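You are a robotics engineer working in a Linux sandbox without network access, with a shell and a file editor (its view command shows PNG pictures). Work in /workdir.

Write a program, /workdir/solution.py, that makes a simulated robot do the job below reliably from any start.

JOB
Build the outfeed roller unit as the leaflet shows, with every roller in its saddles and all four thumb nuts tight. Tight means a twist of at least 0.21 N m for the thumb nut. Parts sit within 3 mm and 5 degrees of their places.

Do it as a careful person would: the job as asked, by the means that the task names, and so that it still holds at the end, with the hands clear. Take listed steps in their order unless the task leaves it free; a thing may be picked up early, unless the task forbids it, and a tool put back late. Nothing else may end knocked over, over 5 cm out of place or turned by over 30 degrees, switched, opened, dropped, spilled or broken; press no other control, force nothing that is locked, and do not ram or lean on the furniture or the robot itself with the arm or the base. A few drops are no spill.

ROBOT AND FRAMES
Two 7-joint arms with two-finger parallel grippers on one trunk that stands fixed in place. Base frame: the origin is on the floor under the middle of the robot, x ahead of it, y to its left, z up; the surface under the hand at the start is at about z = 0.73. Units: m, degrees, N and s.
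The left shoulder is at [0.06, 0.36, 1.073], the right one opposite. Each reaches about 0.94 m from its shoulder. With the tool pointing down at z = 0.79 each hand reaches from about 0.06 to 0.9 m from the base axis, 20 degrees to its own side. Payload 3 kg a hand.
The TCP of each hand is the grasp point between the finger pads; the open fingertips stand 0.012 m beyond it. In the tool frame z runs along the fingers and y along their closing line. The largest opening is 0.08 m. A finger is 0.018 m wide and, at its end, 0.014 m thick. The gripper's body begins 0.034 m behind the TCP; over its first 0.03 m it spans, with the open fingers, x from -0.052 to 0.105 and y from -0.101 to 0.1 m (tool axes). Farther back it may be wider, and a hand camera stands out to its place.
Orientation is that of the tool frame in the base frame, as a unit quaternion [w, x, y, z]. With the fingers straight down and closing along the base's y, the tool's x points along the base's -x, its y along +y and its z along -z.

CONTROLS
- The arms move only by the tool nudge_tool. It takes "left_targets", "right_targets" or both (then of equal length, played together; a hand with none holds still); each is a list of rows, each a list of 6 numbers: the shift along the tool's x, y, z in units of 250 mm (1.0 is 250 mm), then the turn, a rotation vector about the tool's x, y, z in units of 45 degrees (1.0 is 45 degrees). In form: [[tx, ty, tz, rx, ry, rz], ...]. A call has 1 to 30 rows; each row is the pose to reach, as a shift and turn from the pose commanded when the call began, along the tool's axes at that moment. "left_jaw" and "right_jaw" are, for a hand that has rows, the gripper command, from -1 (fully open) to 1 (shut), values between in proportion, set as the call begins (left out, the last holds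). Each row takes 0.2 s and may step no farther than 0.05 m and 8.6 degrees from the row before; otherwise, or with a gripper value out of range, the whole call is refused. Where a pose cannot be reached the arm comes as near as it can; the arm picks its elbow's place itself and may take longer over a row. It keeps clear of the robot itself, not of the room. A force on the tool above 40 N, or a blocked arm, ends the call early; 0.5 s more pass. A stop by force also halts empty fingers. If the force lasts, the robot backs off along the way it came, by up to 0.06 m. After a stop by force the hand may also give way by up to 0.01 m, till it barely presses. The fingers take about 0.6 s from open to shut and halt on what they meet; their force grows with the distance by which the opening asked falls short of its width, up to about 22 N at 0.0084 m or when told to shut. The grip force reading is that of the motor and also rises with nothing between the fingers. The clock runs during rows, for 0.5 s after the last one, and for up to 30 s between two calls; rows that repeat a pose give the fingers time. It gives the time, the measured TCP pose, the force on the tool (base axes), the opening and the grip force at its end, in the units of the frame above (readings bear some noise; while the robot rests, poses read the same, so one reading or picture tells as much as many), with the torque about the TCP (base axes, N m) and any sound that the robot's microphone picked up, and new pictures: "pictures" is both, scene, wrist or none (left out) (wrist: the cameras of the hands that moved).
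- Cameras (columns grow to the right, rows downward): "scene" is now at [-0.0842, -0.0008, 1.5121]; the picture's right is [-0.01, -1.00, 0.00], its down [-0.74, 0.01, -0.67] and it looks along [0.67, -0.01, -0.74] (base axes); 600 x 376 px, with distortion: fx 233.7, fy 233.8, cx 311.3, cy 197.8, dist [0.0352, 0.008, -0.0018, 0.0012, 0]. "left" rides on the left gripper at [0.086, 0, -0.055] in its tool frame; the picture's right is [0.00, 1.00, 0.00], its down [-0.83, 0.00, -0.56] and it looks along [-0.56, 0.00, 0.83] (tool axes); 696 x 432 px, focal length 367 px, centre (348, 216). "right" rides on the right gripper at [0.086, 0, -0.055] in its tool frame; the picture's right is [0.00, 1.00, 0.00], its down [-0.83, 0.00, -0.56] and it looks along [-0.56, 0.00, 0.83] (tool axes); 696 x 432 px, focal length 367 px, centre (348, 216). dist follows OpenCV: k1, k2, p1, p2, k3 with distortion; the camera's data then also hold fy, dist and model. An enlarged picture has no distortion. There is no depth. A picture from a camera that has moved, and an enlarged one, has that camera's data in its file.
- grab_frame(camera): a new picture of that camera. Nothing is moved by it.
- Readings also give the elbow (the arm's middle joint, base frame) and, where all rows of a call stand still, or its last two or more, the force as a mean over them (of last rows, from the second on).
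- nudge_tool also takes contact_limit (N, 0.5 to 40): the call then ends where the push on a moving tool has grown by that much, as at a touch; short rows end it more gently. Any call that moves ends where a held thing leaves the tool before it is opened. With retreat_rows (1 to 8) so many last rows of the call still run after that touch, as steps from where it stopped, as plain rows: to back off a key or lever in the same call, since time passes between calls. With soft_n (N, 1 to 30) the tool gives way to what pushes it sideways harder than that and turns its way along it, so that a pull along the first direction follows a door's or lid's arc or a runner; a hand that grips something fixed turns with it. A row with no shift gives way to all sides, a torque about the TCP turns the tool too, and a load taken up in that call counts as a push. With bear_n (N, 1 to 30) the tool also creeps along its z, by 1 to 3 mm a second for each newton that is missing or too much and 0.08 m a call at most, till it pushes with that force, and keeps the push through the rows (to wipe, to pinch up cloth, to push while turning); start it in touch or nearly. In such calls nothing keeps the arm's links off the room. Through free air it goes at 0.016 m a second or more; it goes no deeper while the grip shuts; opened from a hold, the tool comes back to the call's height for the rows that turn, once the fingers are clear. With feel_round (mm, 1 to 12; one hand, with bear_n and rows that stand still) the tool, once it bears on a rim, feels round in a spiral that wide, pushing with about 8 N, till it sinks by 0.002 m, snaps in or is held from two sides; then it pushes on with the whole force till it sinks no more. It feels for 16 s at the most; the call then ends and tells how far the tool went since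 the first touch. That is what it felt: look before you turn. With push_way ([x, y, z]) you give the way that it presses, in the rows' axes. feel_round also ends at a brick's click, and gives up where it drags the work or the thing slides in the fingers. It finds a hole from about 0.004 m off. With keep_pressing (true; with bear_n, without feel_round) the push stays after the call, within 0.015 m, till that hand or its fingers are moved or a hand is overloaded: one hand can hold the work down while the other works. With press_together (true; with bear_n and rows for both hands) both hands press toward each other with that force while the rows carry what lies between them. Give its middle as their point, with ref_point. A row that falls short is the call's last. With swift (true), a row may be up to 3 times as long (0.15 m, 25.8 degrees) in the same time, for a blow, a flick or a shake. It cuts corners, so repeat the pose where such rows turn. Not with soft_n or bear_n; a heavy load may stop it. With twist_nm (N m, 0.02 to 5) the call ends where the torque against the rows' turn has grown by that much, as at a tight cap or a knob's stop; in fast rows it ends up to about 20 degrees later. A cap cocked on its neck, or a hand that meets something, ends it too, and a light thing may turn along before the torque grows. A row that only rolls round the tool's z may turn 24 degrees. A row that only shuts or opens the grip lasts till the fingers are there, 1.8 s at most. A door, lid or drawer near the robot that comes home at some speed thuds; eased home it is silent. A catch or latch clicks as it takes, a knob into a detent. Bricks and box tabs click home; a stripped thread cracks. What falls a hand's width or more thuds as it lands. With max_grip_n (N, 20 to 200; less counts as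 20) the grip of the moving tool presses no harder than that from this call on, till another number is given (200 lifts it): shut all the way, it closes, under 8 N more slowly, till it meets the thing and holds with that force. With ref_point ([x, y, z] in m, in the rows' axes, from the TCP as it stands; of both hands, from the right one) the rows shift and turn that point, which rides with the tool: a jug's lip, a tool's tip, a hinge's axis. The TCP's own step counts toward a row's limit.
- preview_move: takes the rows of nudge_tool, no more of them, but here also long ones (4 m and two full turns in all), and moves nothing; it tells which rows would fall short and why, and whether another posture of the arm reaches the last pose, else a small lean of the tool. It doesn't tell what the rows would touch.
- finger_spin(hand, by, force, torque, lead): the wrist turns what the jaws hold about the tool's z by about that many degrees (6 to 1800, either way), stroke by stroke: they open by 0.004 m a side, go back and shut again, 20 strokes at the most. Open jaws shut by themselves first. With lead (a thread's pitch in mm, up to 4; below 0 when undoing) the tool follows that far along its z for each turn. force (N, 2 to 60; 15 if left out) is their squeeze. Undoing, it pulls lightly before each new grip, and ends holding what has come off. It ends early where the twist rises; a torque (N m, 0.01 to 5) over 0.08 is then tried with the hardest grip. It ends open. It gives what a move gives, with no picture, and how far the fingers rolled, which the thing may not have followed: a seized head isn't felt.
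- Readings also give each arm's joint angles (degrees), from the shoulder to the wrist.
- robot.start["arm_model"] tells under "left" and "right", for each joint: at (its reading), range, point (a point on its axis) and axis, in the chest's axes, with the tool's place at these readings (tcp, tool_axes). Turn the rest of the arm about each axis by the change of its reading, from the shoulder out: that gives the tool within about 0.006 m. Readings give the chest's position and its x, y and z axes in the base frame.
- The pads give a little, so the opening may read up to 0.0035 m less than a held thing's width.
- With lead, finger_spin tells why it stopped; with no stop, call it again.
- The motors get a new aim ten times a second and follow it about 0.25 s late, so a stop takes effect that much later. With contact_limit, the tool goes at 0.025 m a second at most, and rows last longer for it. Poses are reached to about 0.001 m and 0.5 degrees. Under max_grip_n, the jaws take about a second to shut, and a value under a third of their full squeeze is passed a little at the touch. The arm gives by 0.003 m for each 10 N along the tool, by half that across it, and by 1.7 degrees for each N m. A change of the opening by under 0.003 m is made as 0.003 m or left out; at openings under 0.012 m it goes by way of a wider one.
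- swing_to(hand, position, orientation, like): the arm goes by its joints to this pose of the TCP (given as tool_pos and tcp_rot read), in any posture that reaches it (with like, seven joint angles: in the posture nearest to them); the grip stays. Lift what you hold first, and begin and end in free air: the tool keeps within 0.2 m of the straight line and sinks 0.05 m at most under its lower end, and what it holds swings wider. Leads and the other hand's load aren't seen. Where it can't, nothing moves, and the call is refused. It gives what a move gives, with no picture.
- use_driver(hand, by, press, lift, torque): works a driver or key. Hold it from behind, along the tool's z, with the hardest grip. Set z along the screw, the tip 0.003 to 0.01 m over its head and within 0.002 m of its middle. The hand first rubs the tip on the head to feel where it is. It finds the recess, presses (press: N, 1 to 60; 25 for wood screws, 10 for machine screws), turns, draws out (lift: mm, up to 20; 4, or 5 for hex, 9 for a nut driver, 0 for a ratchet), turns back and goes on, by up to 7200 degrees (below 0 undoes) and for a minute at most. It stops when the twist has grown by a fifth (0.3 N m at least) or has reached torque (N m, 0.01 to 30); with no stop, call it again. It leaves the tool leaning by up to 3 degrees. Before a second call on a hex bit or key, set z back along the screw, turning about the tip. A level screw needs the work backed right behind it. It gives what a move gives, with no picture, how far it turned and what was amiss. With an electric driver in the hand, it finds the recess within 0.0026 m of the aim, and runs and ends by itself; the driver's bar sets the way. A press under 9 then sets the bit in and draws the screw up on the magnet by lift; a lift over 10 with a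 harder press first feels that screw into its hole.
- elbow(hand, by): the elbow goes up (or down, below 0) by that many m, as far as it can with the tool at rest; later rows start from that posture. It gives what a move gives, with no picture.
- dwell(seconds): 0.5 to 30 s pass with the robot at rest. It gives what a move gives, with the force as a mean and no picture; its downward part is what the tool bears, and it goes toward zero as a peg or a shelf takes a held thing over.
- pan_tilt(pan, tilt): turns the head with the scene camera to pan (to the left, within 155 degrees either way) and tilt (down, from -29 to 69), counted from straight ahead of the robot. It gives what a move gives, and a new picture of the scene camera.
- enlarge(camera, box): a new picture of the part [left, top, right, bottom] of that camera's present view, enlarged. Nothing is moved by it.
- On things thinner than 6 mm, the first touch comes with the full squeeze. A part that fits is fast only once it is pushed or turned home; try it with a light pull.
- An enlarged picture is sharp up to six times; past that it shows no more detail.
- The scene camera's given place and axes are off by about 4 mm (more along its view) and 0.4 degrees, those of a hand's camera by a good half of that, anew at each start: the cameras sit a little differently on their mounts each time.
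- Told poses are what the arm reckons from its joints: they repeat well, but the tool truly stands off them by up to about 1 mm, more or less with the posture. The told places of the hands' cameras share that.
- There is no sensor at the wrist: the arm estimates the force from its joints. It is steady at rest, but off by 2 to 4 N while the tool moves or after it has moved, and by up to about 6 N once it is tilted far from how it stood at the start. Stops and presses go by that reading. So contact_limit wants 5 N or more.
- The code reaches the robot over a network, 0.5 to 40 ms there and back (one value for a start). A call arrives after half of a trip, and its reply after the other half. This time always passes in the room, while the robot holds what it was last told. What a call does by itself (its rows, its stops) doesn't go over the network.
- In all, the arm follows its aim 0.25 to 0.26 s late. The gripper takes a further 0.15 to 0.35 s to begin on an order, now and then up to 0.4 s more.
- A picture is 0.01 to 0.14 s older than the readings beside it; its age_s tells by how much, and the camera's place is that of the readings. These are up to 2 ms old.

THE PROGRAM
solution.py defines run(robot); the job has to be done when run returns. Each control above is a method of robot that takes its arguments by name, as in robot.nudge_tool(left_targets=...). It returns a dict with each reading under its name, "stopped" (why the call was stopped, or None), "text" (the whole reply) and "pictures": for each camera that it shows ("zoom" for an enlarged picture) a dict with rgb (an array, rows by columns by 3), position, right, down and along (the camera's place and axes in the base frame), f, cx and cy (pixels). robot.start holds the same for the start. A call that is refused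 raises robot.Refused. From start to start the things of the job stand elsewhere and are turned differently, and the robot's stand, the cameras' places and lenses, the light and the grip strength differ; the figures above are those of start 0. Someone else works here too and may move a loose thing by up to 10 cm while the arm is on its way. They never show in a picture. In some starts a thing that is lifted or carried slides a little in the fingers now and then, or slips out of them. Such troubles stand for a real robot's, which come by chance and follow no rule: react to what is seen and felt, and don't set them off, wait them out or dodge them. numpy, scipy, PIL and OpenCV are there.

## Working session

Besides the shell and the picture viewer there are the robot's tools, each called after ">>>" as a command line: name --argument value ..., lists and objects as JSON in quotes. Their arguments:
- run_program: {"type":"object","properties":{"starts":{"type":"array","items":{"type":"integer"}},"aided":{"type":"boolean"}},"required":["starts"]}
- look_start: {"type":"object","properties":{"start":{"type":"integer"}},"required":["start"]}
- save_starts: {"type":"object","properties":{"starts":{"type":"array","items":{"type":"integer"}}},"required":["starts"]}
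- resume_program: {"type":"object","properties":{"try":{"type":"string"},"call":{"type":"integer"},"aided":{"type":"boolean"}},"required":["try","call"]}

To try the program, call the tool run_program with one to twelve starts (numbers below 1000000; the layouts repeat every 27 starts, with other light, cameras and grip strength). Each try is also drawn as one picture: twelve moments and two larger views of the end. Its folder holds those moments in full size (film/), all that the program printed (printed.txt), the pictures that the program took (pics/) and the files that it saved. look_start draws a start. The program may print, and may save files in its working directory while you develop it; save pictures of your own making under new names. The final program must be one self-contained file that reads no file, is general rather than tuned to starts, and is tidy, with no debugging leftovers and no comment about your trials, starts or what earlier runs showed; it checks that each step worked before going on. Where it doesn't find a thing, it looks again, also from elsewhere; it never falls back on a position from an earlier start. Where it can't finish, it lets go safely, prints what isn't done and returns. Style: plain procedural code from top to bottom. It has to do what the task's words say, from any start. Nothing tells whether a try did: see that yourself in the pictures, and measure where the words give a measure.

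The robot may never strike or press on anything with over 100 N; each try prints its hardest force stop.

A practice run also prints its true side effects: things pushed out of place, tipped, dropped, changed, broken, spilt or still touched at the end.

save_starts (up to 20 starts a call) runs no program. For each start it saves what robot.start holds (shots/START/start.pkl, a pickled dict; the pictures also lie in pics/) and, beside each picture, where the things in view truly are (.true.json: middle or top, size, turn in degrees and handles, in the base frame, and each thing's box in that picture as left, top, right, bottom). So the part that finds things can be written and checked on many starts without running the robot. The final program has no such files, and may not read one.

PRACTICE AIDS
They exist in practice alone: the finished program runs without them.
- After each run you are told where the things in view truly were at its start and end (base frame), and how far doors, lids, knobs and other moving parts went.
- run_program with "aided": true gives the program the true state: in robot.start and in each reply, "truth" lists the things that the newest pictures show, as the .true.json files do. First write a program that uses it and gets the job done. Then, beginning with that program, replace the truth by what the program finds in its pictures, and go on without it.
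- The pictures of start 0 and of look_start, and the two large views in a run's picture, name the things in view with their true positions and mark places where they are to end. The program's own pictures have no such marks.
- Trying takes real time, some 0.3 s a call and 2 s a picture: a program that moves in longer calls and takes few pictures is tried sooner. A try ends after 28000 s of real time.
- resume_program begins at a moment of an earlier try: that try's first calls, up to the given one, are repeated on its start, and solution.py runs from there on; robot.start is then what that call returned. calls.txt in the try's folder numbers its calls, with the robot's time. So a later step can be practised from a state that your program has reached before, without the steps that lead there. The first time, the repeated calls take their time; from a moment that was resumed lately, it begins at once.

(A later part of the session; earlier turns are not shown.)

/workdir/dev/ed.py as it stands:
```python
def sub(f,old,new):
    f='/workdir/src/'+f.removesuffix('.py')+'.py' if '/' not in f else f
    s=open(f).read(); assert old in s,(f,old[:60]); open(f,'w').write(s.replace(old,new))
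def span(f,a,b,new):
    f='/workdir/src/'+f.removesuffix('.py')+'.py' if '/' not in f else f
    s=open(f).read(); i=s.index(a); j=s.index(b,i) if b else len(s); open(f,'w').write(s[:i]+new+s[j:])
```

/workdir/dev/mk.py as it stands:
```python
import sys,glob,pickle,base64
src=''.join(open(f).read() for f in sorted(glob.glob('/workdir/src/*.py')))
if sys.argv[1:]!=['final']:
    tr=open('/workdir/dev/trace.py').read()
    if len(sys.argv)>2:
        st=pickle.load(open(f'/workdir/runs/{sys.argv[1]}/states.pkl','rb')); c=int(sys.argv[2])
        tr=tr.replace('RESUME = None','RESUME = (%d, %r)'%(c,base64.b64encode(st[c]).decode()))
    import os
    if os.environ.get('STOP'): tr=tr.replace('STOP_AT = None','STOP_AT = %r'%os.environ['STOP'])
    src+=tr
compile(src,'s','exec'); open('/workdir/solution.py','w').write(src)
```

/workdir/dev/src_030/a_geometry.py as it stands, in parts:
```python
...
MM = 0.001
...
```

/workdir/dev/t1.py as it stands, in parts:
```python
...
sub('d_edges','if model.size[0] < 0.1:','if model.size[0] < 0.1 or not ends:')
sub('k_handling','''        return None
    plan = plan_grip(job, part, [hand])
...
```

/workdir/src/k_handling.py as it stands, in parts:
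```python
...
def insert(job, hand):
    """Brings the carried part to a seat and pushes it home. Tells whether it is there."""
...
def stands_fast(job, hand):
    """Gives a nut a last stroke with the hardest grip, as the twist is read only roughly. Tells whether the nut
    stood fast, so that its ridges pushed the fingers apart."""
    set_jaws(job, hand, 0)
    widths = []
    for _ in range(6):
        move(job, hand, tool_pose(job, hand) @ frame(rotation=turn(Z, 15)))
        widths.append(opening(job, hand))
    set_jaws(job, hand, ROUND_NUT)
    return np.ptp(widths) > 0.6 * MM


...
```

```bash
cd /workdir; for s in 55 56 81 87; do echo == $s; grep -E " fast | tighten|  spin |SOUND|STOP finger|Not done|built" runs/033_start$s/printed.txt | sed -E 's/^\[[^]]*\] +//; s/STOP finger.*/T/' | cut -c1-130 | tr '\n' '|' | sed 's/tighten None|/\n/g; s/fast /\n   fast /g'; done
```

```text
== 55
SOUND ['heard: thud']|spin 1100.0 7|
   fast False [28.6, 28.6, 28.6, 28.4, 28.4, 28.4] [-0.08, -0.1, 0.13, 0.2, -0.05, 0.02] -167.5|spin 1030.0 7|T|spin 531.0 6|
   fast True [28.9, 27.8, 28.8, 28.6, 28.2, 28.9] [0.01, -0.05, 0.04, -0.01, 0.25, -0.01] -156.7|

   fast True [28.9, 28.0, 28.7, 28.7, 28.1, 28.9] [0.06, -0.05, 0.22, -0.07, 0.34, -0.06] -167.9|spin 1080.0 7|
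   fast False [28.6, 28.6, 28.6, 28.6, 28.6, 28.6] [-0.04, -0.02, -0.04, -0.07, 0.01, 0.1] -0.6|spin 1110.0 7|spin 930.0 6|spin 930.0 6|
   fast True [27.8, 28.9, 27.8, 28.7, 28.6, 28.1] [0.27, 0.15, -0.33, 0.29, -0.14, 0.26] -1.6|

   fast True [27.8, 28.9, 28.0, 28.7, 28.7, 28.1] [0.26, -0.09, -0.11, 0.25, 0.04, 0.31] -1.2|spin 1050.0 7|
   fast False [27.7, 27.7, 27.7, 27.7, 27.7, 27.7] [-0.04, -0.08, -0.05, 0.02, -0.06, -0.08] -12.9|spin 1120.0 7|spin 940.0 6|T|spin 271.0 4|
   fast True [28.3, 28.3, 28.9, 27.8, 28.9, 28.2] [-0.06, 0.21, 0.12, 0.3, 0.13, -0.07] -13.5|

   fast True [28.4, 28.1, 28.8, 27.7, 28.8, 28.2] [-0.06, 0.28, 0.02, 0.21, 0.23, -0.06] -13.3|spin 1140.0 7|
   fast False [27.8, 27.8, 27.8, 27.8, 27.8, 27.8] [-0.02, 0.07, 0.03, 0.09, 0.11, 0.0] -166.5|spin 1030.0 7|T|spin 404.0 5|
   fast True [28.0, 28.8, 27.8, 28.8, 28.4, 28.2] [0.2, -0.01, -0.24, 0.26, -0.03, 0.2] -166.0|

   fast True [27.8, 28.9, 27.8, 28.7, 28.6, 28.1] [0.17, 0.17, -0.19, 0.15, -0.12, 0.19] -166.0|Not done: 8 x saddle not in place, 4 x roller not in place|== 56
spin 990.0 7|
   fast False [27.8, 27.8, 27.8, 27.8, 27.8, 27.8] [0.35, 0.53, 0.25, 0.3, 0.47, 0.41] -12.9|spin 1120.0 7|spin 639.0 7|T|spin 321.0 7|
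   fast True [28.6, 28.6, 28.1, 29.0, 27.8, 29.0] [0.37, 0.61, 0.48, 0.46, 0.26, 0.4] -14.3|

   fast True [28.6, 28.8, 28.1, 29.0, 27.9, 29.0] [0.64, 0.29, 0.46, 0.51, 0.27, 0.46] -14.7|spin 1070.0 7|
   fast False [27.8, 27.8, 27.8, 27.8, 27.8, 27.8] [0.35, 0.33, 0.53, 0.27, 0.39, 0.59] 2.0|spin 1090.0 7|spin 910.0 6|T|spin 1.0 2|
   fast True [29.0, 28.3, 28.5, 29.0, 27.8, 29.0] [0.48, 0.33, 0.57, 0.53, 0.53, 0.41] 2.8|

   fast True [29.0, 28.5, 28.3, 29.0, 27.8, 29.0] [0.63, 0.29, 0.58, 0.42, 0.86, 0.44] 1.8|spin 1060.0 7|
   fast False [28.3, 28.3, 28.3, 28.3, 28.2, 28.2] [-0.02, 0.05, 0.06, 0.04, 0.08, 0.14] -166.6|spin 1030.0 7|spin 850.0 6|spin 851.0 7|
   fast True [27.8, 29.0, 28.3, 28.6, 29.0, 28.1] [0.47, 0.17, 0.03, 0.32, 0.05, 0.22] -166.4|

   fast True [27.8, 29.0, 28.3, 28.5, 28.8, 27.9] [0.22, 0.2, -0.1, 0.36, 0.18, 0.39] -166.5|spin 1000.0 7|
   fast False [28.3, 28.3, 28.3, 28.3, 28.3, 28.3] [-0.04, -0.09, -0.01, 0.06, 0.09, 0.0] -173.8|spin 1010.0 7|T|spin 153.0 4|
   fast True [27.9, 28.8, 28.6, 28.3, 29.0, 27.9] [0.15, 0.1, -0.1, 0.25, 0.22, -0.13] -173.1|

   fast True [28.1, 28.6, 28.8, 28.1, 29.0, 27.8] [-0.07, 0.05, -0.03, 0.15, 0.08, -0.22] -173.6|Not done: 8 x saddle not in place, 4 x roller not in place|== 81
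spin 1060.0 7|
   fast False [27.7, 27.7, 27.7, 27.7, 27.7, 27.7] [0.07, 0.07, -0.08, 0.18, 0.02, 0.07] -14.9|spin 1120.0 7|T|spin 63.0 2|
   fast True [27.7, 28.2, 28.7, 27.7, 28.8, 28.1] [0.41, 0.58, 0.21, 0.26, 0.4, 0.06] -13.3|

   fast True [28.3, 28.0, 28.7, 27.6, 28.7, 28.1] [0.08, 0.46, 0.52, 0.14, 0.34, 0.13] -15.2|spin 1100.0 7|
   fast False [27.7, 27.7, 27.7, 27.7, 27.7, 27.7] [-0.03, 0.02, 0.11, 0.2, 0.07, -0.09] -11.5|T|spin 1016.0 8|
   fast True [27.7, 28.4, 28.6, 27.8, 28.8, 27.8] [0.37, 0.48, 0.36, 0.53, 0.22, -0.22] -11.0|

   fast True [28.1, 28.3, 28.7, 27.7, 28.8, 27.8] [0.28, 0.46, 0.14, 0.56, 0.36, -0.08] -11.5|spin 1010.0 7|
   fast False [28.7, 28.7, 28.7, 28.7, 28.7, 28.7] [0.19, 0.06, 0.11, 0.16, -0.04, 0.13] -4.8|T|spin 1074.0 9|
   fast True [27.7, 28.6, 28.4, 28.0, 28.8, 27.7] [0.23, 0.33, 0.04, 0.7, 0.32, 0.0] -4.7|

   fast True [27.8, 28.6, 28.6, 28.0, 28.8, 27.7] [0.07, 0.33, -0.04, 0.47, 0.29, -0.29] -4.3|spin 1120.0 7|
   fast False [28.6, 28.6, 28.6, 28.6, 28.6, 28.6] [0.04, 0.13, -0.03, 0.09, 0.03, 0.1] -170.7|T|spin 968.0 8|
   fast True [28.6, 27.7, 28.6, 28.6, 27.8, 28.8] [0.18, 0.54, 0.24, 0.09, 0.51, 0.06] -170.9|

   fast True [28.7, 28.0, 28.4, 28.6, 27.7, 28.7] [0.18, -0.12, 0.3, 0.23, 0.62, 0.41] -170.7|Not done: 8 x saddle not in place, 4 x roller not in place|== 87
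spin 1060.0 7|
   fast False [28.6, 28.6, 28.6, 28.6, 28.6, 28.6] [-0.05, 0.03, 0.03, 0.01, 0.0, -0.06] -10.1|spin 1066.0 8|T|spin 790.0 7|
   fast True [28.4, 27.7, 28.7, 28.0, 28.1, 28.6] [0.08, 0.28, 0.08, -0.16, 0.1, -0.26] -10.2|

   fast True [28.7, 27.6, 28.7, 28.1, 28.1, 28.6] [0.2, 0.34, 0.4, 0.02, 0.5, -0.23] -10.5|spin 1060.0 7|
   fast False [28.7, 28.7, 28.7, 28.7, 28.7, 28.7] [-0.19, 0.04, 0.09, -0.09, -0.12, 0.06] -172.9|spin 1030.0 7|T|spin 185.0 4|
   fast True [27.9, 28.7, 27.7, 28.6, 28.3, 28.0] [0.31, 0.2, -0.11, 0.27, -0.19, 0.52] -168.3|

   fast True [27.6, 28.7, 27.7, 28.6, 28.4, 27.9] [0.27, 0.36, -0.27, 0.12, -0.12, 0.42] -172.7|spin 1080.0 7|
   fast False [27.6, 27.6, 27.6, 27.6, 27.6, 27.6] [-0.13, -0.12, -0.21, -0.11, -0.08, -0.03] -4.4|spin 1120.0 7|T|spin 271.0 4|
   fast True [28.4, 27.6, 28.6, 28.3, 28.0, 28.7] [-0.07, 0.42, 0.12, -0.2, 0.22, -0.04] -5.3|

   fast True [28.7, 27.7, 28.6, 28.4, 27.9, 28.7] [0.1, -0.09, 0.05, -0.43, 0.23, -0.02] -5.2|spin 1010.0 7|
   fast False [27.6, 27.6, 27.6, 27.6, 27.6, 27.6] [0.26, -0.16, 0.05, -0.02, -0.22, -0.1] 1.0|spin 1100.0 7|T|spin 306.0 4|
   fast True [28.4, 27.7, 28.7, 28.0, 28.3, 28.6] [-0.11, 0.22, 0.01, -0.24, 0.27, 0.14] 0.6|

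   fast True [28.7, 27.6, 28.7, 28.1, 28.1, 28.6] [-0.04, 0.24, -0.06, -0.33, 0.38, 0.06] 1.1|Not done: 8 x saddle not in place, 4 x roller not in place|
```

```bash
cd /workdir; python3 - <<'E'
import sys; sys.path.insert(0,'/workdir/dev')
from ed import *
sub('k_handling','return np.ptp(widths) > 0.6 * MM','return np.diff(widths).max() > 0.5 * MM')
E
cat dev/brief.py; python3 dev/mk.py; cp -r src dev/src_034
```

```text
import sys,re
for run in sys.argv[1:]:
    out=[];cur=None
    for l in open(f'/workdir/runs/{run}/printed.txt'):
        l=l.rstrip()
        if not l: continue
        m=re.match(r'\[(\d+) c(\d+) p(\d+)\] +(.*)',l)
        if not m: out.append('\n'+l[:200]); continue
        t,c,p,s=m.groups()
        if s.startswith('=='):
            k=re.match(r'== (.*) try (\d+) at \[(.*?)\] up \[(.*?)\]',s); u=[float(x) for x in k[4].split()]
            out.append('\nc%s %s%s (%s)%s'%(c,k[1].split()[-1][:3],'#'+k[2] if k[2]!='0' else '',','.join(k[3].split()),'' if u[2]>.9 else ' u%.1f'%u[2]))
        elif s.startswith('grip None'): out.append(' NOGRIP')
        elif s.startswith('grip'): k=s.split(); out.append(' %s %s %s l%s'%(k[1][0],k[2],k[3],k[5]))
        elif s.startswith('found False'): out.append(' LOST:p'+p)
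        elif s.startswith('found True seat') and 'None' not in s: out.append(' S'+s.split()[3])
        elif s.startswith('take False'): out.append(' notake:p'+p)
        elif s.startswith('load False'): out.append(' load!%s:p%s'%(s.split()[2],p))
        elif s.startswith('unit False'): out.append(' unit!:p'+p)
        elif s.startswith('insert False'): out.append(' noins:p'+p)
        elif s.startswith('set_down'): out.append(' down')
        elif s.startswith('search'): out.append(' searched')
        elif s.startswith('added'): out.append(' +%s%s'%(s.split(' [')[0].split()[-1][:3],'?' if 'terr -' in s else ''))
        elif s.startswith('spin'): out.append(' sp%s'%s.split()[1].split('.')[0])
        elif s.startswith('STOP finger_spin') and 'torque asked' not in s: out.append(' SPINSTOP['+s[17:60]+']')
        elif s.startswith('move') and ' False' in s:
            e=[float(x) for x in re.search(r'err \[(.*?)\]',s)[1].split()]
            if max(map(abs,e))>3: out.append(' e(%d,%d,%d)'%tuple(map(round,e)))
        elif s.startswith('STOP') and 'changed by as much' not in s and 'finger_spin' not in s: out.append(' STOP['+s[5:70]+']')
        elif s.startswith('felt'): out.append(' felt(%s)'%','.join('%d'%round(float(x)) for x in re.findall(r'-?[\d.]+',s.split(']')[0])))
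        elif s.startswith(('sway','go_round')): out.append(' '+s.split()[0])
        elif s.startswith('SOUND'): out.append(' '+s[:60])
        elif s.startswith('REFUSED'): out.append(' REF')
        elif s.startswith('noseat'): out.append(' noseat')
        elif s.startswith('survey'): out.append('\n'+re.sub(r"[',()]",'',s)[:170])
        elif s.startswith('END'): out.append('\n'+s)
    txt=''.join(out).split('\n'); res=[]; n=0
    for l in txt:
        if re.fullmatch(r'c\d+ \w+ \([-\d,]+\)( sw)*( [lr] c[\d.]+ w[\d+]+ l\d+)( sw)*( S\d| sp\d+| sw)+',l): n+=1; continue
        res.append(l)
    print('##',run,'(%d plain)'%n,'\n'.join(res))
```

>>> run_program --starts '[14,15,16,17,18,19,20,21,22,23,24,25]' --aided false

```text
start 14: the program ran to its end; ended at 1143 s after 942 calls; force stops 1, the hardest at 40 N; side effects: none; picture: runs/034_start14/film.png
truly, at the start (base frame, m): side rail middle [0.481, -0.04, 0.756], turned -90.0 degrees; keeper strip middle [0.61, -0.352, 0.753], turned 0.0 degrees; side rail middle [0.755, -0.04, 0.756], turned -90.0 degrees; keeper strip middle [0.61, -0.407, 0.753], turned 0.0 degrees; nylon saddle middle [0.646, -0.454, 0.741], turned -172.0 degrees; nylon saddle middle [0.612, -0.274, 0.75], turned 12.0 degrees; nylon saddle middle [0.411, 0.028, 0.738], turned -136.0 degrees; nylon saddle middle [0.78, -0.361, 0.75], turned 108.0 degrees; nylon saddle middle [0.574, -0.456, 0.745], turned 117.0 degrees; nylon saddle middle [0.441, -0.171, 0.75], turned 175.0 degrees; nylon saddle middle [0.609, -0.234, 0.75], turned 124.0 degrees; nylon saddle middle [0.44, -0.113, 0.75], turned -98.0 degrees; steel roller middle [0.485, 0.241, 0.759], turned 0.0 degrees; steel roller middle [0.555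, 0.241, 0.759], turned 0.0 degrees; steel roller middle [0.625, 0.241, 0.759], turned 0.0 degrees; steel roller middle [0.739, 0.308, 0.757], turned 167.0 degrees
truly, at the end (base frame, m): side rail middle [0.537, -0.039, 0.774], turned -92.0 degrees; keeper strip middle [0.61, -0.352, 0.753], turned 0.0 degrees; side rail middle [0.685, -0.046, 0.774], turned -92.0 degrees; keeper strip middle [0.61, -0.407, 0.753], turned 0.0 degrees; nylon saddle middle [0.682, -0.139, 0.78], turned -93.0 degrees; nylon saddle middle [0.688, 0.047, 0.78], turned 88.0 degrees; nylon saddle middle [0.684, -0.077, 0.78], turned 88.0 degrees; nylon saddle middle [0.534, -0.132, 0.78], turned -92.0 degrees; nylon saddle middle [0.541, 0.054, 0.78], turned -93.0 degrees; nylon saddle middle [0.537, -0.069, 0.78], turned -92.0 degrees; nylon saddle middle [0.539, -0.008, 0.78], turned -93.0 degrees; nylon saddle middle [0.686, -0.015, 0.78], turned -93.0 degrees; steel roller middle [0.615, 0.051, 0.785], turned 88.0 degrees; steel roller middle [0.613, -0.011, 0.785], turned 87.0 degrees; steel roller middle [0.607, -0.135, 0.785], turned 87.0 degrees; steel roller middle [0.739, 0.308, 0.757], turned 167.0 degrees

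start 15: the program ran to its end; ended at 1982 s after 1085 calls; force stops 0; side effects: none; picture: runs/034_start15/film.png
truly, at the start (base frame, m): side rail middle [0.581, -0.09, 0.756], turned -90.0 degrees; keeper strip middle [0.71, -0.402, 0.753], turned 0.0 degrees; side rail middle [0.855, -0.09, 0.756], turned -90.0 degrees; keeper strip middle [0.71, -0.457, 0.753], turned 0.0 degrees; nylon saddle middle [0.538, -0.447, 0.75], turned 143.0 degrees; nylon saddle middle [0.67, -0.305, 0.75], turned -2.0 degrees; nylon saddle middle [0.519, -0.087, 0.746], turned -137.0 degrees; nylon saddle middle [0.84, -0.341, 0.75], turned -39.0 degrees; nylon saddle middle [0.781, -0.501, 0.741], turned 7.0 degrees; nylon saddle middle [0.534, -0.14, 0.75], turned 48.0 degrees; nylon saddle middle [0.643, -0.355, 0.75], turned 13.0 degrees; nylon saddle middle [0.79, -0.283, 0.75], turned -15.0 degrees; steel roller middle [0.585, 0.191, 0.759], turned 0.0 degrees; steel roller middle [0.655, 0.191, 0.759], turned 0.0 degrees; steel roller middle [0.725, 0.191, 0.759], turned 0.0 degrees; steel roller middle [0.829, 0.153, 0.757], turned -136.0 degrees
truly, at the end (base frame, m): side rail middle [0.79, -0.089, 0.774], turned -90.0 degrees; keeper strip middle [0.642, -0.09, 0.795], turned 90.0 degrees; side rail middle [0.642, -0.089, 0.774], turned -90.0 degrees; keeper strip middle [0.79, -0.091, 0.795], turned 90.0 degrees; nylon saddle middle [0.79, -0.059, 0.78], turned -90.0 degrees; nylon saddle middle [0.643, -0.12, 0.78], turned 90.0 degrees; nylon saddle middle [0.642, -0.183, 0.78], turned 90.0 degrees; nylon saddle middle [0.79, 0.004, 0.78], turned -90.0 degrees; nylon saddle middle [0.643, -0.059, 0.78], turned -90.0 degrees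; nylon saddle middle [0.643, 0.004, 0.78], turned 90.0 degrees; steel roller middle [0.716, -0.121, 0.785], turned -90.0 degrees; steel roller middle [0.717, 0.004, 0.785], turned 90.0 degrees; steel roller middle [0.716, -0.059, 0.785], turned 90.0 degrees; steel roller middle [0.716, -0.183, 0.785], turned 90.0 degrees; thumb nut middle [0.641, -0.217, 0.807], turned -29.0 degrees; thumb nut middle [0.642, 0.039, 0.807], turned 7.0 degrees

start 16: the program ran to its end; ended at 1716 s after 874 calls; force stops 0; side effects: none; picture: runs/034_start16/film.png
truly, at the start (base frame, m): side rail middle [0.481, 0.06, 0.756], turned -90.0 degrees; keeper strip middle [0.61, -0.252, 0.753], turned 0.0 degrees; side rail middle [0.755, 0.06, 0.756], turned -90.0 degrees; keeper strip middle [0.61, -0.307, 0.753], turned 0.0 degrees; nylon saddle middle [0.412, -0.01, 0.741], turned -93.0 degrees; nylon saddle middle [0.439, -0.081, 0.75], turned 123.0 degrees; nylon saddle middle [0.44, -0.352, 0.745], turned -90.0 degrees; nylon saddle middle [0.637, -0.363, 0.738], turned 157.0 degrees; nylon saddle middle [0.537, -0.359, 0.741], turned 70.0 degrees; nylon saddle middle [0.619, -0.152, 0.75], turned -88.0 degrees; nylon saddle middle [0.575, -0.137, 0.75], turned 5.0 degrees; nylon saddle middle [0.417, -0.208, 0.745], turned -32.0 degrees; steel roller middle [0.445, 0.346, 0.757], turned -178.0 degrees; steel roller middle [0.555, 0.341, 0.759], turned 0.0 degrees; steel roller middle [0.625, 0.341, 0.759], turned 0.0 degrees; steel roller middle [0.783, 0.369, 0.757], turned -49.0 degrees
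truly, at the end (base frame, m): side rail middle [0.687, 0.059, 0.774], turned -91.0 degrees; keeper strip middle [0.54, 0.061, 0.795], turned 89.0 degrees; side rail middle [0.539, 0.06, 0.774], turned -91.0 degrees; keeper strip middle [0.687, 0.058, 0.795], turned 89.0 degrees; nylon saddle middle [0.687, 0.027, 0.78], turned -91.0 degrees; nylon saddle middle [0.688, 0.151, 0.78], turned 89.0 degrees; nylon saddle middle [0.686, -0.035, 0.78], turned 89.0 degrees; nylon saddle middle [0.688, 0.089, 0.78], turned -91.0 degrees; nylon saddle middle [0.538, -0.033, 0.78], turned -91.0 degrees; steel roller middle [0.614, 0.09, 0.785], turned 90.0 degrees; steel roller middle [0.615, 0.152, 0.785], turned 89.0 degrees; steel roller middle [0.612, -0.034, 0.785], turned 89.0 degrees; steel roller middle [0.613, 0.028, 0.785], turned -91.0 degrees; thumb nut middle [0.686, -0.07, 0.807], turned 72.0 degrees; thumb nut middle [0.541, 0.188, 0.807], turned -146.0 degrees; thumb nut middle [0.538, -0.068, 0.807], turned 57.0 degrees

start 17: the program ran to its end; ended at 1634 s after 846 calls; force stops 0; side effects: none; picture: runs/034_start17/film.png
truly, at the start (base frame, m): side rail middle [0.481, -0.04, 0.756], turned -90.0 degrees; keeper strip middle [0.61, -0.352, 0.753], turned 0.0 degrees; side rail middle [0.755, -0.04, 0.756], turned -90.0 degrees; keeper strip middle [0.61, -0.407, 0.753], turned 0.0 degrees; nylon saddle middle [0.407, -0.367, 0.738], turned -117.0 degrees; nylon saddle middle [0.416, -0.327, 0.741], turned -65.0 degrees; nylon saddle middle [0.439, -0.104, 0.75], turned 74.0 degrees; nylon saddle middle [0.818, -0.149, 0.738], turned -76.0 degrees; nylon saddle middle [0.615, -0.245, 0.75], turned 141.0 degrees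; nylon saddle middle [0.486, -0.276, 0.75], turned 56.0 degrees; nylon saddle middle [0.8, -0.196, 0.741], turned 84.0 degrees; nylon saddle middle [0.621, -0.293, 0.75], turned -90.0 degrees; steel roller middle [0.485, 0.241, 0.759], turned 0.0 degrees; steel roller middle [0.555, 0.241, 0.759], turned 0.0 degrees; steel roller middle [0.625, 0.241, 0.759], turned 0.0 degrees; steel roller middle [0.768, 0.293, 0.757], turned 178.0 degrees
truly, at the end (base frame, m): side rail middle [0.543, -0.041, 0.774], turned -91.0 degrees; keeper strip middle [0.543, -0.04, 0.795], turned 90.0 degrees; side rail middle [0.691, -0.042, 0.774], turned -91.0 degrees; keeper strip middle [0.69, -0.041, 0.795], turned 90.0 degrees; nylon saddle middle [0.542, -0.134, 0.78], turned -91.0 degrees; nylon saddle middle [0.69, -0.135, 0.78], turned -91.0 degrees; nylon saddle middle [0.543, -0.01, 0.78], turned 89.0 degrees; nylon saddle middle [0.543, -0.072, 0.78], turned 89.0 degrees; nylon saddle middle [0.691, -0.011, 0.78], turned 89.0 degrees; nylon saddle middle [0.692, 0.051, 0.78], turned 90.0 degrees; nylon saddle middle [0.691, -0.073, 0.78], turned -91.0 degrees; steel roller middle [0.618, 0.051, 0.785], turned 90.0 degrees; steel roller middle [0.617, -0.011, 0.785], turned 90.0 degrees; steel roller middle [0.617, -0.073, 0.785], turned 90.0 degrees; steel roller middle [0.617, -0.134, 0.785], turned 90.0 degrees; thumb nut middle [0.69, -0.17, 0.807], turned -5.0 degrees

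start 18: the program ran to its end; ended at 1772 s after 907 calls; force stops 0; side effects: none; picture: runs/034_start18/film.png
truly, at the start (base frame, m): side rail middle [0.481, -0.09, 0.756], turned -90.0 degrees; keeper strip middle [0.61, -0.402, 0.753], turned 0.0 degrees; side rail middle [0.743, -0.04, 0.756], turned -87.0 degrees; keeper strip middle [0.61, -0.457, 0.753], turned 0.0 degrees; nylon saddle middle [0.416, -0.287, 0.741], turned 173.0 degrees; nylon saddle middle [0.413, -0.35, 0.741], turned 78.0 degrees; nylon saddle middle [0.573, -0.281, 0.75], turned -165.0 degrees; nylon saddle middle [0.588, -0.338, 0.75], turned 34.0 degrees; nylon saddle middle [0.81, -0.415, 0.738], turned 119.0 degrees; nylon saddle middle [0.417, -0.22, 0.745], turned 144.0 degrees; nylon saddle middle [0.483, -0.333, 0.75], turned 78.0 degrees; nylon saddle middle [0.432, -0.451, 0.75], turned 85.0 degrees; steel roller middle [0.463, 0.2, 0.758], turned -164.0 degrees; steel roller middle [0.554, 0.191, 0.759], turned 0.0 degrees; steel roller middle [0.624, 0.191, 0.759], turned 0.0 degrees; steel roller middle [0.76, 0.25, 0.757], turned -58.0 degrees
truly, at the end (base frame, m): side rail middle [0.543, -0.092, 0.774], turned -90.0 degrees; keeper strip middle [0.543, -0.093, 0.795], turned 90.0 degrees; side rail middle [0.691, -0.094, 0.774], turned -91.0 degrees; keeper strip middle [0.691, -0.094, 0.795], turned 90.0 degrees; nylon saddle middle [0.69, -0.187, 0.78], turned -91.0 degrees; nylon saddle middle [0.542, -0.185, 0.78], turned 90.0 degrees; nylon saddle middle [0.543, -0.061, 0.78], turned -91.0 degrees; nylon saddle middle [0.69, -0.125, 0.78], turned -90.0 degrees; nylon saddle middle [0.691, -0.002, 0.78], turned -91.0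 degrees; nylon saddle middle [0.543, -0.123, 0.78], turned 90.0 degrees; nylon saddle middle [0.691, -0.063, 0.78], turned 89.0 degrees; nylon saddle middle [0.543, 0.0, 0.78], turned 89.0 degrees; steel roller middle [0.616, -0.186, 0.785], turned 90.0 degrees; steel roller middle [0.617, -0.062, 0.785], turned -91.0 degrees; steel roller middle [0.617, -0.001, 0.785], turned -91.0 degrees; steel roller middle [0.617, -0.124, 0.785], turned -90.0 degrees

start 19: the program ran to its end; ended at 1952 s after 979 calls; force stops 0; side effects: none; picture: runs/034_start19/film.png
truly, at the start (base frame, m): side rail middle [0.581, 0.06, 0.756], turned -90.0 degrees; keeper strip middle [0.71, -0.252, 0.753], turned 0.0 degrees; side rail middle [0.855, 0.06, 0.756], turned -90.0 degrees; keeper strip middle [0.71, -0.307, 0.753], turned 0.0 degrees; nylon saddle middle [0.566, -0.197, 0.75], turned 77.0 degrees; nylon saddle middle [0.535, 0.096, 0.75], turned 41.0 degrees; nylon saddle middle [0.513, -0.188, 0.741], turned 13.0 degrees; nylon saddle middle [0.51, -0.074, 0.741], turned -131.0 degrees; nylon saddle middle [0.617, -0.149, 0.75], turned 152.0 degrees; nylon saddle middle [0.699, -0.205, 0.75], turned -167.0 degrees; nylon saddle middle [0.512, -0.008, 0.741], turned -85.0 degrees; nylon saddle middle [0.908, -0.239, 0.741], turned 85.0 degrees; steel roller middle [0.585, 0.341, 0.759], turned 0.0 degrees; steel roller middle [0.655, 0.341, 0.759], turned 0.0 degrees; steel roller middle [0.725, 0.341, 0.759], turned 0.0 degrees; steel roller middle [0.872, 0.364, 0.757], turned -161.0 degrees
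truly, at the end (base frame, m): side rail middle [0.786, 0.061, 0.774], turned -89.0 degrees; keeper strip middle [0.638, 0.058, 0.795], turned 91.0 degrees; side rail middle [0.637, 0.059, 0.774], turned -89.0 degrees; keeper strip middle [0.785, 0.06, 0.795], turned 91.0 degrees; nylon saddle middle [0.785, 0.03, 0.78], turned -89.0 degrees; nylon saddle middle [0.786, -0.032, 0.78], turned 91.0 degrees; steel roller middle [0.711, 0.028, 0.785], turned 91.0 degrees; steel roller middle [0.71, 0.09, 0.785], turned 91.0 degrees; steel roller middle [0.712, -0.034, 0.785], turned 91.0 degrees; steel roller middle [0.71, 0.152, 0.785], turned -89.0 degrees; thumb nut middle [0.636, 0.187, 0.807], turned -90.0 degrees; thumb nut middle [0.64, -0.069, 0.807], turned 14.0 degrees; thumb nut middle [0.784, 0.189, 0.807], turned -52.0 degrees; thumb nut middle [0.788, -0.067, 0.807], turned -125.0 degrees

start 20: the program ran to its end; ended at 2086 s after 885 calls; force stops 0; side effects: none; picture: runs/034_start20/film.png
truly, at the start (base frame, m): side rail middle [0.481, -0.04, 0.756], turned -90.0 degrees; keeper strip middle [0.61, -0.352, 0.753], turned 0.0 degrees; side rail middle [0.766, 0.108, 0.756], turned -94.0 degrees; keeper strip middle [0.61, -0.407, 0.753], turned 0.0 degrees; nylon saddle middle [0.505, -0.255, 0.75], turned -90.0 degrees; nylon saddle middle [0.42, -0.04, 0.746], turned -37.0 degrees; nylon saddle middle [0.418, -0.309, 0.745], turned -1.0 degrees; nylon saddle middle [0.57, -0.239, 0.75], turned -33.0 degrees; nylon saddle middle [0.413, -0.27, 0.741], turned -161.0 degrees; nylon saddle middle [0.737, -0.252, 0.75], turned -51.0 degrees; nylon saddle middle [0.814, -0.137, 0.738], turned 88.0 degrees; nylon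 saddle middle [0.786, -0.201, 0.75], turned 71.0 degrees; steel roller middle [0.485, 0.241, 0.759], turned 0.0 degrees; steel roller middle [0.555, 0.241, 0.759], turned 0.0 degrees; steel roller middle [0.625, 0.241, 0.759], turned 0.0 degrees; steel roller middle [0.695, 0.241, 0.759], turned 0.0 degrees
truly, at the end (base frame, m): side rail middle [0.541, -0.042, 0.774], turned -91.0 degrees; keeper strip middle [0.541, -0.041, 0.795], turned 89.0 degrees; side rail middle [0.689, -0.043, 0.774], turned -91.0 degrees; keeper strip middle [0.69, -0.043, 0.795], turned -91.0 degrees; nylon saddle middle [0.543, 0.051, 0.78], turned -91.0 degrees; nylon saddle middle [0.542, -0.011, 0.78], turned 89.0 degrees; nylon saddle middle [0.54, -0.134, 0.78], turned 89.0 degrees; nylon saddle middle [0.69, -0.012, 0.78], turned -91.0 degrees; nylon saddle middle [0.688, -0.135, 0.78], turned -91.0 degrees; nylon saddle middle [0.691, 0.05, 0.78], turned -91.0 degrees; nylon saddle middle [0.541, -0.072, 0.78], turned -91.0 degrees; nylon saddle middle [0.689, -0.074, 0.78], turned 89.0 degrees; steel roller middle [0.616, -0.011, 0.785], turned 89.0 degrees; steel roller middle [0.615, -0.073, 0.785], turned 89.0 degrees; steel roller middle [0.614, -0.135, 0.785], turned 90.0 degrees; steel roller middle [0.617, 0.05, 0.785], turned 90.0 degrees

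start 21: the program ran to its end; ended at 1912 s after 1003 calls; force stops 0; side effects: none; picture: runs/034_start21/film.png
truly, at the start (base frame, m): side rail middle [0.431, -0.04, 0.756], turned -90.0 degrees; keeper strip middle [0.56, -0.352, 0.753], turned 0.0 degrees; side rail middle [0.705, -0.04, 0.756], turned -90.0 degrees; keeper strip middle [0.56, -0.407, 0.753], turned 0.0 degrees; nylon saddle middle [0.363, 0.028, 0.741], turned -4.0 degrees; nylon saddle middle [0.423, -0.251, 0.75], turned 7.0 degrees; nylon saddle middle [0.761, -0.1, 0.738], turned 50.0 degrees; nylon saddle middle [0.367, -0.306, 0.741], turned 96.0 degrees; nylon saddle middle [0.764, -0.198, 0.738], turned 53.0 degrees; nylon saddle middle [0.417, -0.214, 0.75], turned -167.0 degrees; nylon saddle middle [0.596, -0.288, 0.75], turned -155.0 degrees; nylon saddle middle [0.367, -0.233, 0.745], turned -35.0 degrees; steel roller middle [0.435, 0.241, 0.759], turned 0.0 degrees; steel roller middle [0.505, 0.241, 0.759], turned 0.0 degrees; steel roller middle [0.575, 0.241, 0.759], turned 0.0 degrees; steel roller middle [0.694, 0.254, 0.757], turned -45.0 degrees
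truly, at the end (base frame, m): side rail middle [0.637, -0.042, 0.774], turned -91.0 degrees; keeper strip middle [0.49, -0.04, 0.795], turned 90.0 degrees; side rail middle [0.489, -0.042, 0.774], turned -91.0 degrees; keeper strip middle [0.637, -0.042, 0.795], turned 89.0 degrees; nylon saddle middle [0.637, -0.073, 0.78], turned -90.0 degrees; nylon saddle middle [0.636, -0.135, 0.78], turned 90.0 degrees; nylon saddle middle [0.49, -0.011, 0.78], turned 89.0 degrees; nylon saddle middle [0.639, 0.05, 0.78], turned 89.0 degrees; nylon saddle middle [0.488, -0.134, 0.78], turned -91.0 degrees; nylon saddle middle [0.638, -0.012, 0.78], turned 89.0 degrees; nylon saddle middle [0.489, -0.072, 0.78], turned -91.0 degrees; nylon saddle middle [0.491, 0.052, 0.78], turned -91.0 degrees; steel roller middle [0.563, -0.072, 0.785], turned -90.0 degrees; steel roller middle [0.564, -0.011, 0.785], turned 89.0 degrees; steel roller middle [0.562, -0.134, 0.785], turned -90.0 degrees; steel roller middle [0.565, 0.051, 0.785], turned -91.0 degrees

start 22: the program ran to its end; ended at 2171 s after 1175 calls; force stops 0; side effects: none; picture: runs/034_start22/film.png
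truly, at the start (base frame, m): side rail middle [0.466, 0.012, 0.756], turned -93.0 degrees; keeper strip middle [0.61, -0.252, 0.753], turned 0.0 degrees; side rail middle [0.755, 0.06, 0.756], turned -90.0 degrees; keeper strip middle [0.61, -0.307, 0.753], turned 0.0 degrees; nylon saddle middle [0.403, -0.071, 0.738], turned -120.0 degrees; nylon saddle middle [0.683, -0.196, 0.75], turned -100.0 degrees; nylon saddle middle [0.415, -0.259, 0.741], turned -19.0 degrees; nylon saddle middle [0.623, -0.154, 0.75], turned 90.0 degrees; nylon saddle middle [0.444, -0.171, 0.75], turned 106.0 degrees; nylon saddle middle [0.805, -0.236, 0.745], turned -168.0 degrees; nylon saddle middle [0.783, -0.174, 0.75], turned 99.0 degrees; nylon saddle middle [0.565, -0.355, 0.741], turned -5.0 degrees; steel roller middle [0.453, 0.356, 0.757], turned 14.0 degrees; steel roller middle [0.555, 0.341, 0.759], turned 0.0 degrees; steel roller middle [0.625, 0.341, 0.759], turned 0.0 degrees; steel roller middle [0.783, 0.38, 0.757], turned -173.0 degrees
truly, at the end (base frame, m): side rail middle [0.69, 0.059, 0.774], turned -90.0 degrees; keeper strip middle [0.689, 0.059, 0.795], turned 90.0 degrees; side rail middle [0.542, 0.06, 0.774], turned -90.0 degrees; keeper strip middle [0.542, 0.06, 0.795], turned 90.0 degrees; nylon saddle middle [0.69, 0.028, 0.78], turned -90.0 degrees; nylon saddle middle [0.69, -0.035, 0.78], turned 90.0 degrees; nylon saddle middle [0.69, 0.152, 0.78], turned -90.0 degrees; nylon saddle middle [0.69, 0.089, 0.78], turned 89.0 degrees; nylon saddle middle [0.542, -0.033, 0.78], turned 90.0 degrees; steel roller middle [0.616, 0.029, 0.785], turned 89.0 degrees; steel roller middle [0.616, -0.033, 0.785], turned 89.0 degrees; steel roller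 middle [0.617, 0.153, 0.785], turned 89.0 degrees; steel roller middle [0.617, 0.09, 0.785], turned 90.0 degrees; thumb nut middle [0.542, 0.188, 0.807], turned -60.0 degrees; thumb nut middle [0.69, 0.187, 0.807], turned -172.0 degrees; thumb nut middle [0.541, -0.068, 0.807], turned -155.0 degrees

start 23: the program ran to its end; ended at 1889 s after 1007 calls; force stops 0; side effects: none; picture: runs/034_start23/film.png
truly, at the start (base frame, m): side rail middle [0.531, 0.01, 0.756], turned -90.0 degrees; keeper strip middle [0.66, -0.302, 0.753], turned 0.0 degrees; side rail middle [0.805, 0.01, 0.756], turned -90.0 degrees; keeper strip middle [0.66, -0.357, 0.753], turned 0.0 degrees; nylon saddle middle [0.461, 0.146, 0.738], turned 83.0 degrees; nylon saddle middle [0.707, -0.254, 0.75], turned -84.0 degrees; nylon saddle middle [0.456, -0.268, 0.742], turned -32.0 degrees; nylon saddle middle [0.552, -0.22, 0.75], turned 117.0 degrees; nylon saddle middle [0.488, -0.326, 0.75], turned 92.0 degrees; nylon saddle middle [0.485, 0.035, 0.75], turned 114.0 degrees; nylon saddle middle [0.461, -0.073, 0.742], turned 4.0 degrees; nylon saddle middle [0.592, -0.41, 0.741], turned -158.0 degrees; steel roller middle [0.535, 0.291, 0.759], turned 0.0 degrees; steel roller middle [0.605, 0.291, 0.759], turned 0.0 degrees; steel roller middle [0.675, 0.291, 0.759], turned 0.0 degrees; steel roller middle [0.788, 0.339, 0.757], turned 174.0 degrees
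truly, at the end (base frame, m): side rail middle [0.737, 0.008, 0.774], turned -90.0 degrees; keeper strip middle [0.737, 0.008, 0.795], turned 90.0 degrees; side rail middle [0.589, 0.006, 0.774], turned 90.0 degrees; keeper strip middle [0.589, 0.006, 0.795], turned 90.0 degrees; nylon saddle middle [0.738, -0.022, 0.78], turned -90.0 degrees; nylon saddle middle [0.59, -0.087, 0.78], turned -90.0 degrees; nylon saddle middle [0.736, 0.101, 0.78], turned -90.0 degrees; nylon saddle middle [0.737, 0.039, 0.78], turned -89.0 degrees; nylon saddle middle [0.738, -0.085, 0.78], turned 90.0 degrees; steel roller middle [0.661, 0.1, 0.785], turned -89.0 degrees; steel roller middle [0.662, 0.037, 0.785], turned 91.0 degrees; steel roller middle [0.662, -0.024, 0.785], turned 91.0 degrees; steel roller middle [0.664, -0.086, 0.785], turned -89.0 degrees; thumb nut middle [0.588, 0.134, 0.807], turned -9.0 degrees; thumb nut middle [0.59, -0.122, 0.807], turned -134.0 degrees; thumb nut middle [0.738, -0.121, 0.807], turned 88.0 degrees

start 24: the program ran to its end; ended at 920 s after 788 calls; force stops 0; side effects: none; picture: runs/034_start24/film.png
truly, at the start (base frame, m): side rail middle [0.481, 0.01, 0.756], turned -90.0 degrees; keeper strip middle [0.61, -0.302, 0.753], turned 0.0 degrees; side rail middle [0.755, 0.01, 0.756], turned -90.0 degrees; keeper strip middle [0.61, -0.357, 0.753], turned 0.0 degrees; nylon saddle middle [0.413, 0.118, 0.741], turned 122.0 degrees; nylon saddle middle [0.634, -0.262, 0.75], turned 127.0 degrees; nylon saddle middle [0.416, 0.07, 0.741], turned 4.0 degrees; nylon saddle middle [0.442, -0.359, 0.75], turned 71.0 degrees; nylon saddle middle [0.492, -0.177, 0.75], turned -134.0 degrees; nylon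 saddle middle [0.411, -0.187, 0.741], turned -95.0 degrees; nylon saddle middle [0.413, -0.287, 0.741], turned -95.0 degrees; nylon saddle middle [0.586, -0.23, 0.75], turned -125.0 degrees; steel roller middle [0.485, 0.291, 0.759], turned 0.0 degrees; steel roller middle [0.555, 0.291, 0.759], turned 0.0 degrees; steel roller middle [0.625, 0.291, 0.759], turned 0.0 degrees; steel roller middle [0.733, 0.385, 0.757], turned 54.0 degrees
truly, at the end (base frame, m): side rail middle [0.688, 0.009, 0.774], turned -90.0 degrees; keeper strip middle [0.61, -0.302, 0.753], turned 0.0 degrees; side rail middle [0.54, 0.008, 0.774], turned -90.0 degrees; keeper strip middle [0.61, -0.357, 0.753], turned 0.0 degrees; nylon saddle middle [0.688, -0.023, 0.78], turned -90.0 degrees; nylon saddle middle [0.687, -0.085, 0.78], turned 90.0 degrees; nylon saddle middle [0.54, 0.039, 0.78], turned -90.0 degrees; nylon saddle middle [0.54, 0.101, 0.78], turned -90.0 degrees; nylon saddle middle [0.688, 0.102, 0.78], turned -90.0 degrees; nylon saddle middle [0.689, 0.039, 0.78], turned -90.0 degrees; nylon saddle middle [0.539, -0.085, 0.78], turned -90.0 degrees; nylon saddle middle [0.54, -0.023, 0.78], turned 90.0 degrees; steel roller middle [0.614, -0.085, 0.785], turned 90.0 degrees; steel roller middle [0.614, 0.038, 0.785], turned 90.0 degrees; steel roller middle [0.614, -0.022, 0.785], turned 90.0 degrees; steel roller middle [0.733, 0.385, 0.757], turned 54.0 degrees

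start 25: the program ran to its end; ended at 1621 s after 845 calls; force stops 0; side effects: none; picture: runs/034_start25/film.png
truly, at the start (base frame, m): side rail middle [0.481, 0.01, 0.756], turned -90.0 degrees; keeper strip middle [0.61, -0.302, 0.753], turned 0.0 degrees; side rail middle [0.755, 0.01, 0.756], turned -90.0 degrees; keeper strip middle [0.61, -0.357, 0.753], turned 0.0 degrees; nylon saddle middle [0.437, -0.012, 0.75], turned 103.0 degrees; nylon saddle middle [0.7, -0.263, 0.75], turned -153.0 degrees; nylon saddle middle [0.42, -0.327, 0.741], turned -91.0 degrees; nylon saddle middle [0.809, -0.114, 0.738], turned -54.0 degrees; nylon saddle middle [0.513, -0.244, 0.75], turned -64.0 degrees; nylon saddle middle [0.568, -0.243, 0.75], turned -87.0 degrees; nylon saddle middle [0.633, -0.228, 0.75], turned -70.0 degrees; nylon saddle middle [0.408, -0.061, 0.738], turned 60.0 degrees; steel roller middle [0.485, 0.291, 0.759], turned 0.0 degrees; steel roller middle [0.555, 0.291, 0.759], turned 0.0 degrees; steel roller middle [0.625, 0.291, 0.759], turned 0.0 degrees; steel roller middle [0.695, 0.291, 0.759], turned 0.0 degrees
truly, at the end (base frame, m): side rail middle [0.537, 0.009, 0.774], turned -89.0 degrees; keeper strip middle [0.538, 0.009, 0.795], turned 91.0 degrees; side rail middle [0.685, 0.011, 0.774], turned -89.0 degrees; keeper strip middle [0.686, 0.012, 0.795], turned -89.0 degrees; nylon saddle middle [0.687, -0.082, 0.78], turned -89.0 degrees; nylon saddle middle [0.684, 0.104, 0.78], turned -89.0 degrees; nylon saddle middle [0.685, 0.042, 0.78], turned 91.0 degrees; nylon saddle middle [0.538, -0.083, 0.78], turned -89.0 degrees; nylon saddle middle [0.686, -0.02, 0.78], turned 91.0 degrees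; steel roller middle [0.609, 0.103, 0.785], turned 91.0 degrees; steel roller middle [0.611, -0.021, 0.785], turned 91.0 degrees; steel roller middle [0.614, -0.082, 0.785], turned -89.0 degrees; steel roller middle [0.61, 0.04, 0.785], turned 91.0 degrees; thumb nut middle [0.687, -0.117, 0.807], turned -136.0 degrees; thumb nut middle [0.684, 0.139, 0.807], turned -80.0 degrees; thumb nut middle [0.539, -0.119, 0.807], turned 23.0 degrees
```

```bash
cd /workdir; sed -i "s/        elif s.startswith('REFUSED')/        elif s.startswith('fast False'): out.append(' LOOSE')\n        elif s.startswith('REFUSED')/" dev/brief.py; python3 dev/brief.py 034_start14 034_start24 | cut -c1-220
```

```text
## 034_start14 (9 plain) 
survey True [sid [60 57] sad [69 64 67 61 60 58 55 54] rol [59 58 56 51] kee [61 55] thu [62 68 70 62] bas [59] mat [77] rol [73] sti [86] lea [61]]
c115 rai (755,-39,756) l c9.0 w32+25 l0 noseat noins:p73 down
c136 rai#1 (476,-25,756) r c1.6 w26+25 l0 S0
c218 sad (410,28,738) u0.1 r c20.3 w24+25 l29 load!w23.7:p103 noins:p103 down
c239 sad#1 (632,-55,766) r c2.3 w24+25 l0 S2
c317 sad (781,-360,749) r c5.7 w16+25 l15 e(0,0,8) felt(-1,-3,-5)
c344 sad#1 (545,50,784) u0.9 r c5.2 w16+25 l6 e(1,0,10) felt(-9,-4,0) e(-4,-2,-5) unit!:p145 unit!:p146 noins:p146 unit!:p148 down +str +str +rol +rol +rol +rol +nut +nut +nut +nut +sad +sad +sad
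survey True [sid [71 72] sad [77 75 72 80 82 58 57 51] rol [51 49 49 48] kee [63 71] thu [66 62 68 58] bas [59] mat [79] rol [70] sti [88] lea [61]]
c462 sad (620,-83,766) l c4.2 w16+25 l0 e(0,0,12) felt(0,1,-9) S1
c516 sad (575,-456,744) u0.9 r c4.9 w16+25 l21 S7
c624 rol (739,308,758) NOGRIP
c624 rol#1 (739,308,758) NOGRIP
c624 rol#2 (739,308,758) NOGRIP
c624 rol#3 (739,308,758) NOGRIP
c624 rol#4 (739,308,758) NOGRIP
c624 rol#5 (739,308,758) NOGRIP +rol searched
c705 rol (739,308,755) NOGRIP
c705 rol#1 (739,308,755) NOGRIP
c705 rol#2 (739,308,755) NOGRIP
c705 rol#3 (739,308,755) NOGRIP
c705 rol#4 (739,308,755) NOGRIP
c705 rol#5 (739,308,755) NOGRIP +rol searched
c785 rol (739,307,756) NOGRIP
c785 rol#1 (739,307,756) NOGRIP
c785 rol#2 (739,307,756) NOGRIP
c785 rol#3 (739,307,756) NOGRIP
c785 rol#4 (739,307,756) NOGRIP
c785 rol#5 (739,307,756) NOGRIP +rol searched
c865 rol (739,308,755) NOGRIP
c865 rol#1 (739,308,755) NOGRIP
c865 rol#2 (739,308,755) NOGRIP
c865 rol#3 (739,308,755) NOGRIP
c865 rol#4 (739,308,755) NOGRIP
c865 rol#5 (739,308,755) NOGRIP +rol searched
c940 rol (739,308,755) NOGRIP
c940 rol#1 (739,308,755) NOGRIP
c940 rol#2 (739,308,755) NOGRIP
c940 rol#3 (739,308,755) NOGRIP
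c940 rol#4 (739,308,755) NOGRIP
c940 rol#5 (739,308,755) NOGRIP
Not done: 1 x roller not in place, 2 x keeper strip not in place, 4 x thumb nut not in place
END real 1895
## 034_start24 (9 plain) 
survey True [sid [54 53] sad [63 61 61 59 57 57 57 56] rol [63 63 65] kee [64 58] thu [63 61 60 57] bas [56] mat [75] rol [75] sti [86] lea [62]]
c82 rai (482,10,754) notake:p59
c87 rai#1 (481,10,756) +rai LOST:p61 notake:p61 searched
c177 sad (491,-177,750) l c4.2 w16+25 l0 e(0,0,10) felt(-6,0,0) S6
c267 sad (635,-262,748) r c4.6 w16+17 l0 e(1,0,9) felt(-5,-2,0) S0
c346 sad (441,-359,748) r c8.5 w24+25 l0 noseat noins:p142 down
c367 sad#1 (554,-208,749) r c4.2 w16+25 l0 S7
c447 rol (485,290,758) l c1.6 w36+25 l0 S0 +rol searched
c552 rol (734,385,756) NOGRIP
c552 rol#1 (734,385,756) NOGRIP
c552 rol#2 (734,385,756) NOGRIP
c552 rol#3 (734,385,756) NOGRIP
c552 rol#4 (734,385,756) NOGRIP
c552 rol#5 (734,385,756) NOGRIP +rol searched
c632 rol (734,385,755) NOGRIP
c632 rol#1 (734,385,755) NOGRIP
c632 rol#2 (734,385,755) NOGRIP
c632 rol#3 (734,385,755) NOGRIP
c632 rol#4 (734,385,755) NOGRIP
c632 rol#5 (734,385,755) NOGRIP +rol searched
c712 rol (733,385,755) NOGRIP
c712 rol#1 (733,385,755) NOGRIP
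c712 rol#2 (733,385,755) NOGRIP
c712 rol#3 (733,385,755) NOGRIP
c712 rol#4 (733,385,755) NOGRIP
c712 rol#5 (733,385,755) NOGRIP +rol searched
c786 rol (734,384,755) NOGRIP
c786 rol#1 (734,384,755) NOGRIP
c786 rol#2 (734,384,755) NOGRIP
c786 rol#3 (734,384,755) NOGRIP
c786 rol#4 (734,384,755) NOGRIP
c786 rol#5 (734,384,755) NOGRIP
Not done: 1 x roller not in place, 2 x keeper strip not in place, 4 x thumb nut not in place
END real 1500
```

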